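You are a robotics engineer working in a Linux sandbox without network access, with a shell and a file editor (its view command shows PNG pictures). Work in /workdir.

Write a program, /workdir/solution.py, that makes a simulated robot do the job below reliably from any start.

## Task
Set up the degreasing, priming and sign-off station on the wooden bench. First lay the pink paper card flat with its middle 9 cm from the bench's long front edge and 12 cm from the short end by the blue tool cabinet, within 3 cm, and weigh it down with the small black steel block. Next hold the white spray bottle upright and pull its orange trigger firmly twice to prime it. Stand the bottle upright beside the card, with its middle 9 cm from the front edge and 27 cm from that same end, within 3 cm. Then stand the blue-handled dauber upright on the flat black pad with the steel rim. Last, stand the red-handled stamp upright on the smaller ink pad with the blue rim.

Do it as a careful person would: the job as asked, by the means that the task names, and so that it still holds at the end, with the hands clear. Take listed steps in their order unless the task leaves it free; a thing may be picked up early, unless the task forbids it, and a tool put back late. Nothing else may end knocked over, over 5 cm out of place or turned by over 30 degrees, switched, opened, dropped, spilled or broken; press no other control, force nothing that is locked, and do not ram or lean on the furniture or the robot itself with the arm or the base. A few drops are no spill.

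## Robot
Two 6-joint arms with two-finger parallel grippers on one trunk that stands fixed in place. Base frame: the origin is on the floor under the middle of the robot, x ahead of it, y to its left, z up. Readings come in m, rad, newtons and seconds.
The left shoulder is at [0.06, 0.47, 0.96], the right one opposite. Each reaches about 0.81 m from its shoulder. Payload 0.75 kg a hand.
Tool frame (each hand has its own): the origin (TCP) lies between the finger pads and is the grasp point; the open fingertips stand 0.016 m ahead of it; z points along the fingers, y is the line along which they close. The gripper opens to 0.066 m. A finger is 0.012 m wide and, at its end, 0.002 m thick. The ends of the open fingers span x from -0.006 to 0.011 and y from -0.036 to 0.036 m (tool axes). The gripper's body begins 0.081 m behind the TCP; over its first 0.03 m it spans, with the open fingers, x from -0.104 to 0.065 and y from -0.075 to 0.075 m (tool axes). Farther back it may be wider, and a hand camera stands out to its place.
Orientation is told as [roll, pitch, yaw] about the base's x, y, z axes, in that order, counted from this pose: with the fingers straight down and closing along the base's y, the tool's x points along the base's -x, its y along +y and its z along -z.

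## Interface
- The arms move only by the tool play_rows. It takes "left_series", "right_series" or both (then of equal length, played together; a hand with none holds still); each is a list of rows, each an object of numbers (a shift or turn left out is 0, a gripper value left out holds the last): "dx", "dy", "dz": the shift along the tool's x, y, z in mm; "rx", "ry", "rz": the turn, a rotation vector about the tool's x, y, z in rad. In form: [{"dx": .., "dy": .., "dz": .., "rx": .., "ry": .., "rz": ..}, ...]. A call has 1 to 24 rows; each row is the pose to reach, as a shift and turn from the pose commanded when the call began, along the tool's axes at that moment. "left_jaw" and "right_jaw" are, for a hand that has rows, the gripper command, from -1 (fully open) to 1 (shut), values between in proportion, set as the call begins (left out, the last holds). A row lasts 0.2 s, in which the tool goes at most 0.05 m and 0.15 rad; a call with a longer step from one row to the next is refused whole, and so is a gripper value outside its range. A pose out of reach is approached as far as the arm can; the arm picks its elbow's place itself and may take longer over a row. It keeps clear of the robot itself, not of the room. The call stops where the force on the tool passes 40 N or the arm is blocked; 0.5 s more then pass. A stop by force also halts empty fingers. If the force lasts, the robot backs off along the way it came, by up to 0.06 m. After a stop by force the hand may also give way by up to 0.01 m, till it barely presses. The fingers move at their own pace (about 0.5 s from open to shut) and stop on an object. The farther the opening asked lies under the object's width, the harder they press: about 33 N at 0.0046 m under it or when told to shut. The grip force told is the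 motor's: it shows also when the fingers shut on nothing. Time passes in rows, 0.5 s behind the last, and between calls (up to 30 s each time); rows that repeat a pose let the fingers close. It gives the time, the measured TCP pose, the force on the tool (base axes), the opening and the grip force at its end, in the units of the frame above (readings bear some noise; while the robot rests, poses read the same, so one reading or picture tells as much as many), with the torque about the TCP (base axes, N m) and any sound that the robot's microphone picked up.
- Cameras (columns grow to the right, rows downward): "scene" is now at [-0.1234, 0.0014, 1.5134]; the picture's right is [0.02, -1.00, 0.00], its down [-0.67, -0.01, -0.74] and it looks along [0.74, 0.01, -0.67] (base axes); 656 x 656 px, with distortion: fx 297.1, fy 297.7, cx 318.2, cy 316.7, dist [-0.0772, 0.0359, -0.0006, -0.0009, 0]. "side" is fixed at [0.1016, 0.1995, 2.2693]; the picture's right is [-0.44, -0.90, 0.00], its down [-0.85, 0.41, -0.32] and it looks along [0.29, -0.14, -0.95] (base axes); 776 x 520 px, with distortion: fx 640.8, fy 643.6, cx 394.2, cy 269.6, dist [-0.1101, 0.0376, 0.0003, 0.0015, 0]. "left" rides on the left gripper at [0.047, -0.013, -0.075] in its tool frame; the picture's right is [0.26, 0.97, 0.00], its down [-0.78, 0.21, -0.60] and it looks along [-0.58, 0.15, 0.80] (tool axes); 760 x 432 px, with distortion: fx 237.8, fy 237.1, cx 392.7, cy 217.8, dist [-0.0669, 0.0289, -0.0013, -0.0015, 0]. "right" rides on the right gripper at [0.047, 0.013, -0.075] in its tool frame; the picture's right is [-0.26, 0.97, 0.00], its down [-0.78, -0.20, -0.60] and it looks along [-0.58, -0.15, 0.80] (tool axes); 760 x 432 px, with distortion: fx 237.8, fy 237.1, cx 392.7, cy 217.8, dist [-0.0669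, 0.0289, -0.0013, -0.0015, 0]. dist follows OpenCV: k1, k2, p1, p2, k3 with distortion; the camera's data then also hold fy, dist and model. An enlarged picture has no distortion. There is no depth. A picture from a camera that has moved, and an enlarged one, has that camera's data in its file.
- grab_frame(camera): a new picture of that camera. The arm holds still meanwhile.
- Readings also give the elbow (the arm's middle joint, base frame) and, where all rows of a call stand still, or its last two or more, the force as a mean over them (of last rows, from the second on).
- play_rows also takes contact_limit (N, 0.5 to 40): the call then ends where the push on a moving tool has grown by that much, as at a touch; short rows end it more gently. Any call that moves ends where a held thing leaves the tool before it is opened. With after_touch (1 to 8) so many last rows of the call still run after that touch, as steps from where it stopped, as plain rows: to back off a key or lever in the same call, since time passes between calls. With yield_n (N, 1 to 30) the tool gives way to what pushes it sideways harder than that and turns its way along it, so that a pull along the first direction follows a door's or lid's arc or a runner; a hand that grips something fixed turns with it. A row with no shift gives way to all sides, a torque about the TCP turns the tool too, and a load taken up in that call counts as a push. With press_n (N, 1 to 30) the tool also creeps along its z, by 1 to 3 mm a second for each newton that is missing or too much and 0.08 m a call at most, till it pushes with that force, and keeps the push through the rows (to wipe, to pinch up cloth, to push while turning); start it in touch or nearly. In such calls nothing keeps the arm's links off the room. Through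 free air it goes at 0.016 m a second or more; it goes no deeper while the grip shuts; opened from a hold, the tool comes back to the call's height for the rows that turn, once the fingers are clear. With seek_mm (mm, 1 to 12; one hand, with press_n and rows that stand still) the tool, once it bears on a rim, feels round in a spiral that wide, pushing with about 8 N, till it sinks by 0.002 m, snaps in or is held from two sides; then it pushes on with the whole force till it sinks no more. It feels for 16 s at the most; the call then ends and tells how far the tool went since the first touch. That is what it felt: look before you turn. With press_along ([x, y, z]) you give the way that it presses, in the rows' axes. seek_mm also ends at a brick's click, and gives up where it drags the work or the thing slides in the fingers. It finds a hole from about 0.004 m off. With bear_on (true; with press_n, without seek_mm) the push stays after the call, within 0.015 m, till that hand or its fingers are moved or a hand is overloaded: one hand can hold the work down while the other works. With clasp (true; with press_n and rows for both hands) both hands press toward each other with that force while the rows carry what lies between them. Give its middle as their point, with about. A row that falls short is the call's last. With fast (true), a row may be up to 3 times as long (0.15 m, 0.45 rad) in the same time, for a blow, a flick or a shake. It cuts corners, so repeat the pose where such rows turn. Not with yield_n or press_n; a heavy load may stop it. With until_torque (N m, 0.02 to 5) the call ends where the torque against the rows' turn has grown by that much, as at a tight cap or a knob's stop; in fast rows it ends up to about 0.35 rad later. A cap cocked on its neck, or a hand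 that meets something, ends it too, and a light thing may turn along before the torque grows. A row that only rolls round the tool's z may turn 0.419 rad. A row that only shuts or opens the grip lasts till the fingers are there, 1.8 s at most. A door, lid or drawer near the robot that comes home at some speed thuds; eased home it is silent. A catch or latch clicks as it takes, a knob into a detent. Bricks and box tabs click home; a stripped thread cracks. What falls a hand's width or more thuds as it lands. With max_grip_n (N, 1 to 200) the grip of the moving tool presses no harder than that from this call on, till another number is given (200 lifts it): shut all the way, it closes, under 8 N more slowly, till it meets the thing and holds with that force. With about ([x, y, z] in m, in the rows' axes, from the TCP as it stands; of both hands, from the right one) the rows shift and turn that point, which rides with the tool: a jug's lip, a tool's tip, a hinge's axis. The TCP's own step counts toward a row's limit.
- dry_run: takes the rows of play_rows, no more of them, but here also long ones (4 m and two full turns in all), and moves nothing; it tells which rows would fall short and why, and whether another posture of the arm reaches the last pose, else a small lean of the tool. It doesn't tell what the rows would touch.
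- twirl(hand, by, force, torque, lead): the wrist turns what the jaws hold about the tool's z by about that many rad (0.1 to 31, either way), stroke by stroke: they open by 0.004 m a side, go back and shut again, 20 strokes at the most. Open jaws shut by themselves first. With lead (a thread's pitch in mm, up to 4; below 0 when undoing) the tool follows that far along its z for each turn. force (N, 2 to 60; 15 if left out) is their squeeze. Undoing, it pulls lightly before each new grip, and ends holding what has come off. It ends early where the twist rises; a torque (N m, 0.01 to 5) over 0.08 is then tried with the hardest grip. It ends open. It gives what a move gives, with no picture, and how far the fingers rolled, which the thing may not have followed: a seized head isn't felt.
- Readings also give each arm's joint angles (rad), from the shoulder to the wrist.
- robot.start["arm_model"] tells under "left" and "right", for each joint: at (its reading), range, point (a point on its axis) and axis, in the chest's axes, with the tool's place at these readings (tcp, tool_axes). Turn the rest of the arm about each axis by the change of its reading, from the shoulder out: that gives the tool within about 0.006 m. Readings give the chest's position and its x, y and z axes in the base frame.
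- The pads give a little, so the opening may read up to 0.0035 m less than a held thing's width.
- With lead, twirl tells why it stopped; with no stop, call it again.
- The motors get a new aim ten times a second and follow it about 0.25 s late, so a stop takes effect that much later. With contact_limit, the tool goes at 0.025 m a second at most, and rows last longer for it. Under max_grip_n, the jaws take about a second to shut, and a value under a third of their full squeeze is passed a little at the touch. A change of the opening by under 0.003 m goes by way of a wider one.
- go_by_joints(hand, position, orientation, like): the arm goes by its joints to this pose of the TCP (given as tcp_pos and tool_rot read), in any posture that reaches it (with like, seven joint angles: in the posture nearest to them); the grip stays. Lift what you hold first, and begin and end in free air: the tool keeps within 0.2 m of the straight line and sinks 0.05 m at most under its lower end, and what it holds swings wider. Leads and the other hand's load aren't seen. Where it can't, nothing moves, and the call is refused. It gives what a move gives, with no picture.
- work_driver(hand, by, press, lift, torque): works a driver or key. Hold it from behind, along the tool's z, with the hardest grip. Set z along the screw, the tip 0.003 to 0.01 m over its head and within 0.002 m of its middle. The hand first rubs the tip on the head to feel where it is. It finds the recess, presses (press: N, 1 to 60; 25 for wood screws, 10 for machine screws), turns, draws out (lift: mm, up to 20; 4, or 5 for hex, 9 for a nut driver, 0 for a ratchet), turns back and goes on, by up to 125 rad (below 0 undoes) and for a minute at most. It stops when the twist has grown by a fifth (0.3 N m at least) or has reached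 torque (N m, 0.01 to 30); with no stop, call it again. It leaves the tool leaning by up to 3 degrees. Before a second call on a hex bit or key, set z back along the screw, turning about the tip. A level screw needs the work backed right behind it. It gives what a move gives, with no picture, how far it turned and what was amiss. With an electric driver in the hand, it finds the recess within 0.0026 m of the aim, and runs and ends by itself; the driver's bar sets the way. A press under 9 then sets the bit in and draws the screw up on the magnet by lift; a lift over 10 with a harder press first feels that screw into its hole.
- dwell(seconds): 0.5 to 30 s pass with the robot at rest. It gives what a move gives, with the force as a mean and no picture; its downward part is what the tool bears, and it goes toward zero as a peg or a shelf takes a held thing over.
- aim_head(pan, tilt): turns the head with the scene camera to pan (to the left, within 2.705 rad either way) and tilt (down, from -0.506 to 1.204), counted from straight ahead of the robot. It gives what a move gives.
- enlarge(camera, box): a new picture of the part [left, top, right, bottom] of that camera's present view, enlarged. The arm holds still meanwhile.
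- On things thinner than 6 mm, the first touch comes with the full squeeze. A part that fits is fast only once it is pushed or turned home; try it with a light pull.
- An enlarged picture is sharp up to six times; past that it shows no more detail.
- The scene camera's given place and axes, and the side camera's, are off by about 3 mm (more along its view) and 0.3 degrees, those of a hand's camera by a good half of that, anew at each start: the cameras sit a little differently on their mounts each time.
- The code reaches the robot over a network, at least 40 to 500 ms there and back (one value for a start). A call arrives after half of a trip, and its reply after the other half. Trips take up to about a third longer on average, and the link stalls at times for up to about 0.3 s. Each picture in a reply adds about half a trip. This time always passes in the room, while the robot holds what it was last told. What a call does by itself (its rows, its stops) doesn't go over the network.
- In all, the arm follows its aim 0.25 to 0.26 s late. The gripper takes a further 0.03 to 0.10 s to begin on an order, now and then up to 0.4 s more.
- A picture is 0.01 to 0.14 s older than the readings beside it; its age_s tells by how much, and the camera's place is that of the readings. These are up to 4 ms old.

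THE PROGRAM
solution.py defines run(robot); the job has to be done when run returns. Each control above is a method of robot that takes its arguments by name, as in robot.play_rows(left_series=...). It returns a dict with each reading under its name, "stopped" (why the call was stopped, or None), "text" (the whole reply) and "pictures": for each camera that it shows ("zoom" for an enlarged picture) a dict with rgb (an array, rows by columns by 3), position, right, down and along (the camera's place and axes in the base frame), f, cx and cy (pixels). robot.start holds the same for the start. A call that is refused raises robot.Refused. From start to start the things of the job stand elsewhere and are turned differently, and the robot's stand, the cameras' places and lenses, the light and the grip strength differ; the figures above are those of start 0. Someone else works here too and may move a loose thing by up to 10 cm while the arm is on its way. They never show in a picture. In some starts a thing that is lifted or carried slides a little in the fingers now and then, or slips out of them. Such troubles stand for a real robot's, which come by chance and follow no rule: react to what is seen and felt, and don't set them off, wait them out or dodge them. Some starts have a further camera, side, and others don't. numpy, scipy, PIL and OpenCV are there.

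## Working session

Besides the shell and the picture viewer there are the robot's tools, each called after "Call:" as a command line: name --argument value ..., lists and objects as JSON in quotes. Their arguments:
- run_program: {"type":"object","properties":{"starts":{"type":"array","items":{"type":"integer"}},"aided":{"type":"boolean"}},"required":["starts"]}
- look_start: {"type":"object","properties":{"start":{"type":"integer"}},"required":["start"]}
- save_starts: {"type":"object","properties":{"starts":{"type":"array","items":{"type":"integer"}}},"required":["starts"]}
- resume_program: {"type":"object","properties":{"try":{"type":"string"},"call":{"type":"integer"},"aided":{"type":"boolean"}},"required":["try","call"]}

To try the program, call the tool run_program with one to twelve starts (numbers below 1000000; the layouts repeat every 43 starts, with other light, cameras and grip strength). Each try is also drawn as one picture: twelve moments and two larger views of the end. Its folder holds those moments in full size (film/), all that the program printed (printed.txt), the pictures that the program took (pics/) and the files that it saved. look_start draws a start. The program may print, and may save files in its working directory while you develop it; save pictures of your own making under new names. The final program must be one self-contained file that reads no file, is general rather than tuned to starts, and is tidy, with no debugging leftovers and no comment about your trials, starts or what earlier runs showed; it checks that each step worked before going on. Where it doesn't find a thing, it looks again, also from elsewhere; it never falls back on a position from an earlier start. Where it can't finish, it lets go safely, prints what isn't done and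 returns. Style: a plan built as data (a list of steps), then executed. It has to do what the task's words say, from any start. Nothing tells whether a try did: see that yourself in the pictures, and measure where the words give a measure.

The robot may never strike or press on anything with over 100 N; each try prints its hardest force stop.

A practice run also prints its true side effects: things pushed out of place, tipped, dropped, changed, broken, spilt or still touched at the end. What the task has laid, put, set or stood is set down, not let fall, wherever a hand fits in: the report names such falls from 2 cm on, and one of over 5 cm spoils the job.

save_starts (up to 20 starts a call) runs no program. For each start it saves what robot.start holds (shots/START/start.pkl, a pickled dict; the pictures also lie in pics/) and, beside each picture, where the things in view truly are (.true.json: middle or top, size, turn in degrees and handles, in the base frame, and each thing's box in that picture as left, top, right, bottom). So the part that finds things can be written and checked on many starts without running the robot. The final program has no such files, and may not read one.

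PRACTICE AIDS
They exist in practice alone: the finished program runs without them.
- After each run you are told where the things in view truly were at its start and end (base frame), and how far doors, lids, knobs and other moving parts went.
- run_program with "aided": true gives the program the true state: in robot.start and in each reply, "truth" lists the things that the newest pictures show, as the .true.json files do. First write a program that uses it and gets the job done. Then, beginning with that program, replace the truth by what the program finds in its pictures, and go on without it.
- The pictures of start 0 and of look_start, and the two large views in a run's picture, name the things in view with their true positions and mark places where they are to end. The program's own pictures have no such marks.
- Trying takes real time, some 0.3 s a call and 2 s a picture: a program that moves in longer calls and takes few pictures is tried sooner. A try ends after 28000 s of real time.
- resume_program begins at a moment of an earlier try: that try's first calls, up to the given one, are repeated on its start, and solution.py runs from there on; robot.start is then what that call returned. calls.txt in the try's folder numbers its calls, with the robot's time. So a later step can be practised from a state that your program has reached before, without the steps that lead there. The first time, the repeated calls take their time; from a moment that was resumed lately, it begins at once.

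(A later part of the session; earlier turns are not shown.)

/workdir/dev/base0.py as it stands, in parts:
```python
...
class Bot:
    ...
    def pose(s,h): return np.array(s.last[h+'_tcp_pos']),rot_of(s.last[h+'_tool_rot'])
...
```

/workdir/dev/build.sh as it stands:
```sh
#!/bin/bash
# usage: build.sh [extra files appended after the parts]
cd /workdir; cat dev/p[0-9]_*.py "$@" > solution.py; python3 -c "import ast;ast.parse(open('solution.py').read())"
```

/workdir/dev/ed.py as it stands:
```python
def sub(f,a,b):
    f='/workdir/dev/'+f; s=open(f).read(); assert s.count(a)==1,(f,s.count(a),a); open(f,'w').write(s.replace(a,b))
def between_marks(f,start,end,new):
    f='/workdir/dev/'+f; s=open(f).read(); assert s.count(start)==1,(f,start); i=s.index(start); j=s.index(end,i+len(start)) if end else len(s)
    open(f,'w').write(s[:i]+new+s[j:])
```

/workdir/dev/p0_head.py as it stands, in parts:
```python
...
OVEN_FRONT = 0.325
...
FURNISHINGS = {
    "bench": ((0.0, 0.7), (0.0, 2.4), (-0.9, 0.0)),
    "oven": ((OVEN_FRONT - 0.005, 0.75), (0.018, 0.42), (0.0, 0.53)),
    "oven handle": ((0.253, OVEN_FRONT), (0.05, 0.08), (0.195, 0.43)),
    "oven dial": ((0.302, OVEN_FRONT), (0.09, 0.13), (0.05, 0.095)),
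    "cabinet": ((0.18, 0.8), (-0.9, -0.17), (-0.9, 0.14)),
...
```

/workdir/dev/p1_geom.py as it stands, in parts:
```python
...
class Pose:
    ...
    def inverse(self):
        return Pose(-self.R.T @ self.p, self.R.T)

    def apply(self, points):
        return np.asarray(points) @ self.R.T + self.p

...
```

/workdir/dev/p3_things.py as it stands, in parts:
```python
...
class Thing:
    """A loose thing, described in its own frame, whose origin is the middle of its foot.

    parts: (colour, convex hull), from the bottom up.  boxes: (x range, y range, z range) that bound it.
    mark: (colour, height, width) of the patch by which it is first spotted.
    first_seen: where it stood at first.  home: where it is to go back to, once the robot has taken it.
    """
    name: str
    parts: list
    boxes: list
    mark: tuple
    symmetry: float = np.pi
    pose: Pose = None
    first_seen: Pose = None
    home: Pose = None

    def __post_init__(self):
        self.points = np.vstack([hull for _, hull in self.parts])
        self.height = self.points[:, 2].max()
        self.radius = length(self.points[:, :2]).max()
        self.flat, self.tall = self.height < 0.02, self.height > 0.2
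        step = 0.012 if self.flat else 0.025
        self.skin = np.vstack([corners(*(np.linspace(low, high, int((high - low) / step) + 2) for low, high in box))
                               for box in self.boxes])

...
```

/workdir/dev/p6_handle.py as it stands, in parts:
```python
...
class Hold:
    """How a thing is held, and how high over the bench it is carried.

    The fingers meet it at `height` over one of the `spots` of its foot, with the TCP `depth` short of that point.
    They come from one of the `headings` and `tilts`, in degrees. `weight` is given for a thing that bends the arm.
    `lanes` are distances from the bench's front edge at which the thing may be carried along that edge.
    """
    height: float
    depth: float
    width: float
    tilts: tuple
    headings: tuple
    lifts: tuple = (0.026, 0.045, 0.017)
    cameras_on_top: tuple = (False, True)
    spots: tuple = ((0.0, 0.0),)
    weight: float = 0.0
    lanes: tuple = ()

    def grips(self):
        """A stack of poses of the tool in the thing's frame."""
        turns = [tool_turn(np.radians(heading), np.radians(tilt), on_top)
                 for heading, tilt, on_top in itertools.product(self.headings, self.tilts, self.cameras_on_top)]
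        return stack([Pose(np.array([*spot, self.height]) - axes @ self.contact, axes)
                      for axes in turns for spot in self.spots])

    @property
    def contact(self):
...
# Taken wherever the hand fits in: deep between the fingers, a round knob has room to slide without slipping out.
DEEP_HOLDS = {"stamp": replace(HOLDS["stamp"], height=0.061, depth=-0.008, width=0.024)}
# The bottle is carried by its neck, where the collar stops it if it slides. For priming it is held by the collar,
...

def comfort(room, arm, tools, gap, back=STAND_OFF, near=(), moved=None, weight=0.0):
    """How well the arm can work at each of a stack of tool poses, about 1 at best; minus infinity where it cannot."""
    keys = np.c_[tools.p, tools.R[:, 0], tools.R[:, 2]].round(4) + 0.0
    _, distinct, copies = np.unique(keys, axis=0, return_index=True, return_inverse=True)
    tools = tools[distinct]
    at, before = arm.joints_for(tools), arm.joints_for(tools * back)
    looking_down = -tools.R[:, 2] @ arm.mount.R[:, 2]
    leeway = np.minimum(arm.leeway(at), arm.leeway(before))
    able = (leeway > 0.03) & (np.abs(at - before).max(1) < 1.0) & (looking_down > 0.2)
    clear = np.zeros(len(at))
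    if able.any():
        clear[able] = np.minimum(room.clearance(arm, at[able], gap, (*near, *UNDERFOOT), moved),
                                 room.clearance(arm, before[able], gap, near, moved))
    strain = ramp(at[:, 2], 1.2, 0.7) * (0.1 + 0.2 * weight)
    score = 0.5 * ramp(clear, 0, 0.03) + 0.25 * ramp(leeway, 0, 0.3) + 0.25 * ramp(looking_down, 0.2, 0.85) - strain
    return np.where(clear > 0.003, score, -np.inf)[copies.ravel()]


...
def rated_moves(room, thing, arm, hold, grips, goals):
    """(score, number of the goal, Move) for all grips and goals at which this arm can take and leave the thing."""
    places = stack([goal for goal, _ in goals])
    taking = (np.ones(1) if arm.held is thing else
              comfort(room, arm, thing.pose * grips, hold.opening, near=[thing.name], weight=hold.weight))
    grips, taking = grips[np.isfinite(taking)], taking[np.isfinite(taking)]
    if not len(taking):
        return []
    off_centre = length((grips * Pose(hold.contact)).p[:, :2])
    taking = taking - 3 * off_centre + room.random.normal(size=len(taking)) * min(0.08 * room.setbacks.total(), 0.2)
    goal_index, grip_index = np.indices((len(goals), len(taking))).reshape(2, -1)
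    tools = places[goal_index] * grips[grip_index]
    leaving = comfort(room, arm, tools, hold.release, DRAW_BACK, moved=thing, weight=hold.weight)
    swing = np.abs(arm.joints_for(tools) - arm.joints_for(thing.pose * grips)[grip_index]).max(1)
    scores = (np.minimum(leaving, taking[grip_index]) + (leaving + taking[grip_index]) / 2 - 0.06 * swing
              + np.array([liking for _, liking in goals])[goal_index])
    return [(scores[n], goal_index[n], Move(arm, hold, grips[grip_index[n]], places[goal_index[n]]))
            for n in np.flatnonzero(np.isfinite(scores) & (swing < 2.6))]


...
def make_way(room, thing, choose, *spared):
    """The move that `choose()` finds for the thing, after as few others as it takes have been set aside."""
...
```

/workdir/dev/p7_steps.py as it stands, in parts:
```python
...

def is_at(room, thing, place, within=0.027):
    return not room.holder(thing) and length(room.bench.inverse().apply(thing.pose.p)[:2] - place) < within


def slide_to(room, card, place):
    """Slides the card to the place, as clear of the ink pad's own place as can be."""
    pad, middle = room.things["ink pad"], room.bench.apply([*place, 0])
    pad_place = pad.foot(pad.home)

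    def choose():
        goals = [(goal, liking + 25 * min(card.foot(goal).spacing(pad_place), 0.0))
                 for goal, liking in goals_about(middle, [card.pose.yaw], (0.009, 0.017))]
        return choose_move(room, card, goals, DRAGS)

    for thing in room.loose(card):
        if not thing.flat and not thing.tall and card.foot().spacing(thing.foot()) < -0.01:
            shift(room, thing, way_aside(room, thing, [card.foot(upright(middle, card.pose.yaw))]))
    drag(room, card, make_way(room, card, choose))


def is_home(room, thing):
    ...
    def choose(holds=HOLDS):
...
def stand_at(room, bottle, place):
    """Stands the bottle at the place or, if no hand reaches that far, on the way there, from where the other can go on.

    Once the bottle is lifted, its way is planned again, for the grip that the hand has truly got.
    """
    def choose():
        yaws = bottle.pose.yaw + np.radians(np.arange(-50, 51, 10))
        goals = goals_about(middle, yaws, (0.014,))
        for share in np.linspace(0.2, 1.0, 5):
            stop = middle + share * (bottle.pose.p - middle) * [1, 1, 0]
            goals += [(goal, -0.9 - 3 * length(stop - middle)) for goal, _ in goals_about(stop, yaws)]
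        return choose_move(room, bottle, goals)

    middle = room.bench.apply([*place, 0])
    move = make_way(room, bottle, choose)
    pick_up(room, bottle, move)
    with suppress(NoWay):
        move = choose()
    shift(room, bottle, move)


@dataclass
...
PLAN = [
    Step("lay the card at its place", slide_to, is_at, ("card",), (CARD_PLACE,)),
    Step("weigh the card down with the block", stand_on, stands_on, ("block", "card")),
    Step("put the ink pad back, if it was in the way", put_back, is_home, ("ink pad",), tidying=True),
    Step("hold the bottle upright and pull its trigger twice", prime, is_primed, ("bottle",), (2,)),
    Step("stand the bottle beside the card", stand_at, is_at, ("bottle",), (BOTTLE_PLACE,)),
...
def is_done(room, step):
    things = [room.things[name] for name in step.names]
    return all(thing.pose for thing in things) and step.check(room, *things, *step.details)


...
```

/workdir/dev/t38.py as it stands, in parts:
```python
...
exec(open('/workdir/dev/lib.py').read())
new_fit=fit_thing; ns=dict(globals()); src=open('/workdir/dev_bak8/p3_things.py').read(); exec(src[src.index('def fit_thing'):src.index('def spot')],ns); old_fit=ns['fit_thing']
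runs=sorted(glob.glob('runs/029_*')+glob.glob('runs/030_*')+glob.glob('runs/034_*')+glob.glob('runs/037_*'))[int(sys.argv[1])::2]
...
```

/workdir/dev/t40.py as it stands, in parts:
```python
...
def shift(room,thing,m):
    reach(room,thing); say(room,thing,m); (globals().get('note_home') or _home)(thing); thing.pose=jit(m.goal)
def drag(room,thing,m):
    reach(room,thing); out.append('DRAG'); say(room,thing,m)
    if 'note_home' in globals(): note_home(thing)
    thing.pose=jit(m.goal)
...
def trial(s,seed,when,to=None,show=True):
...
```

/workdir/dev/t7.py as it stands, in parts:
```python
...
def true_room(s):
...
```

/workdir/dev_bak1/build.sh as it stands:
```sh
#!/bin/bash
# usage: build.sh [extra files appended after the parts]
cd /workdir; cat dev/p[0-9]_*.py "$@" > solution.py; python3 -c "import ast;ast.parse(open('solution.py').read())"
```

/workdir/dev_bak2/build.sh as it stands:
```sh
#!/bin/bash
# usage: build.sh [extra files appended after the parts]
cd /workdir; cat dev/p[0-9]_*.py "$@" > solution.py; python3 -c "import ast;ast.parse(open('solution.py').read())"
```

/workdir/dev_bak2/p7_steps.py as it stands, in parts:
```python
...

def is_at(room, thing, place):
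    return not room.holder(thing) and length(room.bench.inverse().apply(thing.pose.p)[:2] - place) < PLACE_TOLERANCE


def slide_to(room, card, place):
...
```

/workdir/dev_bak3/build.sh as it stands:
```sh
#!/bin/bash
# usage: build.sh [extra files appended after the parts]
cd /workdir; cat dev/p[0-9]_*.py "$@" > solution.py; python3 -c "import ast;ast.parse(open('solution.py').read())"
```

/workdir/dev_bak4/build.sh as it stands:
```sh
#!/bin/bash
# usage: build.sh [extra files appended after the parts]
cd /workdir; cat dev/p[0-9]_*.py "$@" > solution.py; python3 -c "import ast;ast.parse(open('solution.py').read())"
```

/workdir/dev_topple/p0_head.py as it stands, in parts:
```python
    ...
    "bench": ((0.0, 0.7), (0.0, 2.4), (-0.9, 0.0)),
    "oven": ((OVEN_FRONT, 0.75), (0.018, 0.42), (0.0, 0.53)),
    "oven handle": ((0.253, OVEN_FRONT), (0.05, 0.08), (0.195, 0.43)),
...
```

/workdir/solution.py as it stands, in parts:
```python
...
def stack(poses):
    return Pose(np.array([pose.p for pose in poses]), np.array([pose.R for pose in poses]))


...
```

View /workdir/m.png

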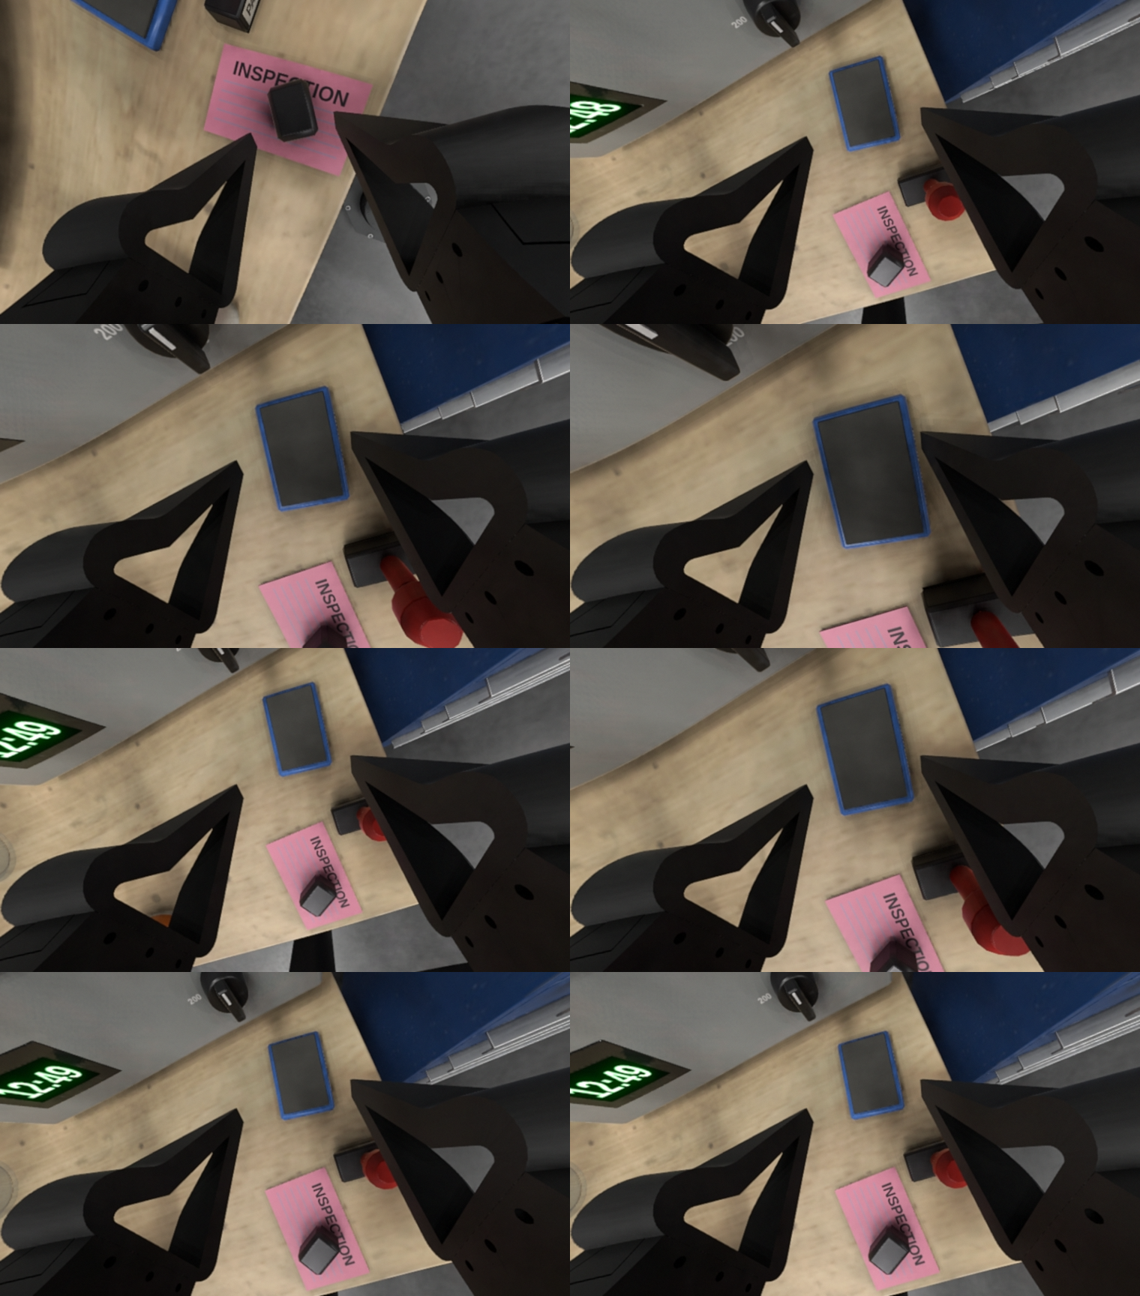

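```bash
cd /workdir && python3 - <<'E'
exec(open('dev/ed.py').read())
sub('p0_head.py','"oven dial": ((0.302, OVEN_FRONT), (0.09, 0.13), (0.05, 0.095))','"oven dial": ((0.297, OVEN_FRONT), (0.086, 0.134), (0.046, 0.098))')
sub('p3_things.py','''once the robot has taken it.
''','''once the robot has taken it.
    placed: whether the robot has put it at a place that the task gives by measure.
''')
sub('p3_things.py','''    home: Pose = None
''','''    home: Pose = None
    placed: bool = False
''')
sub('p7_steps.py','''def is_at(room, thing, place, within=0.027):
''','''def is_at(room, thing, place):
    """A thing that only happens to be near the place has to be nearer than one that was put there."""
    within = 0.027 if thing.placed else 0.018
''')
sub('p7_steps.py','''    drag(room, card, make_way(room, card, choose))
''','''    drag(room, card, make_way(room, card, choose))
    card.placed = True
''')
sub('p7_steps.py','''        move = choose()
    shift(room, bottle, move)
''','''        move = choose()
    shift(room, bottle, move)
    bottle.placed = True
''')
E
bash dev/build.sh && (timeout 270 python3 dev/t40.py 50:51 99 $(seq 0 2 42) > /tmp/a.txt 2>&1 & timeout 270 python3 dev/t40.py 50:51 99 $(seq 1 2 41) > /tmp/b.txt 2>&1; wait); cat /tmp/a.txt /tmp/b.txt | awk '{print $1}' | sort | uniq -c; grep -h BAD /tmp/a.txt /tmp/b.txt | cut -c1-400; grep -h "^ok  39 " /tmp/b.txt | cut -c1-500; (timeout 290 python3 dev/t40.py 60:61 -3 $(seq 0 2 42) > /tmp/c.txt 2>&1 & timeout 290 python3 dev/t40.py 60:61 -3 $(seq 1 2 41) > /tmp/d.txt 2>&1; wait); cat /tmp/c.txt /tmp/d.txt | awk '{print $1}' | sort | uniq -c; grep -h BAD /tmp/c.txt /tmp/d.txt | cut -c1-520
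```

```text
     43 ok
ok  39 50 99 5s stam r h-32 t45T (200,60) | DRAG | card r h-0 t30b (90,120) | bloc r h0 t0b (91,120) | PRIME | bott l h-90 t90T (54,372) | bott l h-81 t90T (80,280) | daub l h-80 t45T (39,593) | stam r h-4 t52T (266,102)   
     43 ok
```

```bash
cd /workdir && for w in 0 -1; do (timeout 280 python3 dev/t40.py 70:72 $w $(seq 0 2 42) > /tmp/e$w.txt 2>&1 & timeout 280 python3 dev/t40.py 70:72 $w $(seq 1 2 41) > /tmp/f$w.txt 2>&1; wait); cat /tmp/e$w.txt /tmp/f$w.txt | awk '{print $1}' | sort | uniq -c; grep -h BAD /tmp/e$w.txt /tmp/f$w.txt | sed -E 's/^(BAD [0-9]+ [0-9]+ -?[0-9]+ [0-9]+s).*(<[^>]*>).*(\[.*)$/\1 \2 \3/' | cut -c1-220; done
```

```text
      3 BAD
     83 ok
BAD 22 70 7 24s <stamp to [228. 282.]> ['stamp'] {'no spot was found to set the stamp aside': 4} 
BAD 30 71 4 14s <bottle to [109. 390.]> ['stamp'] {'no way was found to move the stamp': 4} 
BAD 17 71 3 30s <bottle to [207. 413.]> ['bottle', 'bottle', 'dauber', 'stamp'] {'no way was found to move the bottle': 4} 
      3 BAD
     83 ok
BAD 13 70 -1 47s <ink pad to [250. 322.]> ['stamp'] {'no way was found to move the stamp': 4} 
BAD 15 70 -1 14s <ink pad to [245. 317.]> ['stamp'] {'no way was found to move the stamp': 4} 
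BAD 15 71 -1 14s <ink pad to [215. 310.]> ['stamp'] {'no way was found to move the stamp': 4} 
```

```bash
cd /workdir && grep -h "BAD 30" /tmp/e0.txt | cut -c1-700; (timeout 560 python3 dev/t40.py 51:56 99 $(seq 0 2 42) > /tmp/a.txt 2>&1 & timeout 560 python3 dev/t40.py 51:56 99 $(seq 1 2 41) > /tmp/b.txt 2>&1; wait); cat /tmp/a.txt /tmp/b.txt | awk '{print $1}' | sort | uniq -c; grep -h "BAD\|{'" /tmp/a.txt /tmp/b.txt | cut -c1-600
```

```text
BAD 30 71 4 14s DRAG | card r h133 t30b (90,120) | bloc r h-8 t15T (89,121) | PRIME | bott l h-108 t90T (42,327) | <bottle to [109. 390.]> | bott l h-86 t90T (90,270) | daub l h-96 t15T (44,499) | stam r h37 t38T (240,40) | stam r h-4 t38T (240,60) | stam r h-3 t38T (240,60) | stam r h1 t38T (240,60) ['stamp'] {'no way was found to move the stamp': 4} 
      2 BAD
    213 ok
BAD 29 53 99 13s DRAG | card r h-40 t30b (90,120) | bloc r h73 t15T (93,120) | bott l h-71 t90T (60,320) | PRIME | bott l h-70 t90T (60,318) | bott l h-69 t90T (80,280) | daub l h26 t30T (40,534) ['stamp'] {'no spot was found to set the stamp aside': 4} 
BAD 29 54 99 17s DRAG | card r h-41 t30b (90,120) | bloc r h68 t15T (92,118) | bott l h-69 t90T (60,320) | PRIME | bott l h-78 t90T (60,321) | bott l h-86 t90T (90,284) | daub l h29 t30T (42,535) ['stamp'] {'no spot was found to set the stamp aside': 4} 
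```

```bash
cd /workdir && cat > dev/t56.py <<'E'
src=open('/workdir/dev/t40.py').read().split("if __name__=='__main__':")[0]; exec(src)
s=int(sys.argv[1]); r=true_room(s)
print(s,{n:((r.bench.inverse().apply(t.pose.p)[:2]*1000).round().tolist(),round(np.degrees(t.pose.yaw))) for n,t in r.things.items() if n in('stamp','ink pad')},r.bench.p)
OLD=((0.302,0.325),(0.09,0.13),(0.05,0.095)); NEW=FURNISHINGS['oven dial']
for front,dial in (0.33,OLD),(0.325,OLD),(0.325,NEW),(0.32,OLD),(0.32,NEW):
    FURNISHINGS['oven']=((front,0.75),(0.018,0.42),(0,0.53)); FURNISHINGS['oven dial']=dial
    res=[]
    for seed in range(51,59):
        room=trial(s,seed,99,show=False); res.append('.' if all(is_done(room,st) for st in PLAN) else 'X'); last=[o for o in out if o.startswith('stam')]
    print(s,front,dial is NEW,''.join(res),last,flush=True)
E
(timeout 570 python3 dev/t56.py 29 > /tmp/a.txt 2>&1 & timeout 570 python3 dev/t56.py 30 > /tmp/b.txt 2>&1; wait); cat /tmp/a.txt /tmp/b.txt | cut -c1-260
```

```text
29 {'stamp': ([291.0, 81.0], 16), 'ink pad': ([213.0, 176.0], -65)} [ 0.43 -0.35  0.9 ]
29 0.33 False ........ ['stam r h37 t52T (200,40)', 'stam r h66 t45T (216,177)']
29 0.325 False ........ ['stam r h37 t60T (200,40)', 'stam r h66 t45T (216,177)']
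29 0.325 True ........ ['stam r h37 t60T (200,40)', 'stam r h66 t45T (216,177)']
29 0.32 False ..XX.X.. ['stam r h27 t52T (220,60)', 'stam r h35 t45T (216,177)']
29 0.32 True ..XX.XX. ['stam r h27 t52T (220,60)', 'stam r h35 t45T (216,177)']
30 {'stamp': ([264.0, 27.0], -176), 'ink pad': ([292.0, 170.0], 85)} [ 0.33 -0.35  0.9 ]
30 0.33 False ........ ['stam r h-12 t52T (287,174)']
30 0.325 False ........ ['stam r h-12 t52T (284,167)']
30 0.325 True ........ ['stam r h-42 t52T (287,174)']
30 0.32 False ........ ['stam r h-42 t52T (284,167)']
30 0.32 True ........ ['stam r h-42 t52T (287,174)']
```

```bash
cd /workdir && python3 - <<'E'
exec(open('dev/ed.py').read())
sub('p0_head.py','"oven": ((OVEN_FRONT - 0.005, 0.75)','"oven": ((OVEN_FRONT, 0.75)')
sub('p6_handle.py','''carried along that edge.
''','''carried along that edge.
    `margin` is the least room that the hand needs round it where it takes and leaves the thing.
''')
sub('p6_handle.py','''    lanes: tuple = ()
''','''    lanes: tuple = ()
    margin: float = 0.003
''')
sub('p6_handle.py','depth=-0.008, width=0.024)','depth=-0.008, width=0.024, margin=0.008)')
sub('p6_handle.py','moved=None, weight=0.0):','moved=None, weight=0.0, margin=Hold.margin):')
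sub('p6_handle.py','np.where(clear > 0.003, score','np.where(clear > margin, score')
sub('p6_handle.py','''    places = stack([goal for goal, _ in goals])
''','''    places, needs = stack([goal for goal, _ in goals]), {"weight": hold.weight, "margin": hold.margin}
''')
sub('p6_handle.py','near=[thing.name], weight=hold.weight))','near=[thing.name], **needs))')
sub('p6_handle.py','moved=thing, weight=hold.weight)','moved=thing, **needs)')
E
bash dev/build.sh; awk 'length>120' solution.py | wc -l; (timeout 570 python3 dev/t40.py 51:56 99 $(seq 0 2 42) > /tmp/a.txt 2>&1 & timeout 570 python3 dev/t40.py 51:56 99 $(seq 1 2 41) > /tmp/b.txt 2>&1; wait); cat /tmp/a.txt /tmp/b.txt | awk '{print $1}' | sort | uniq -c; grep -h "BAD\|{'" /tmp/a.txt /tmp/b.txt | cut -c1-600
```

```text
0
    215 ok
```

```bash
cd /workdir && (timeout 500 python3 dev/t40.py 56:80 99 29 > /tmp/c.txt 2>&1 & timeout 500 python3 dev/t40.py 56:96 99 30 > /tmp/d.txt 2>&1; wait); for f in c d; do awk '{print $1}' /tmp/$f.txt | sort | uniq -c; done; grep -h "BAD\|{'" /tmp/c.txt /tmp/d.txt | cut -c1-500
```

```text
     24 ok
     40 ok
```

```bash
cd /workdir && bash dev/build.sh && mkdir -p dev_bak14 && cp dev/p[0-9]_*.py dev_bak14/ && cp solution.py dev_bak14/clean_068.txt && md5sum solution.py
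```

```text
af0aaa2b47518e23e79ccdfe43d15352  solution.py
```

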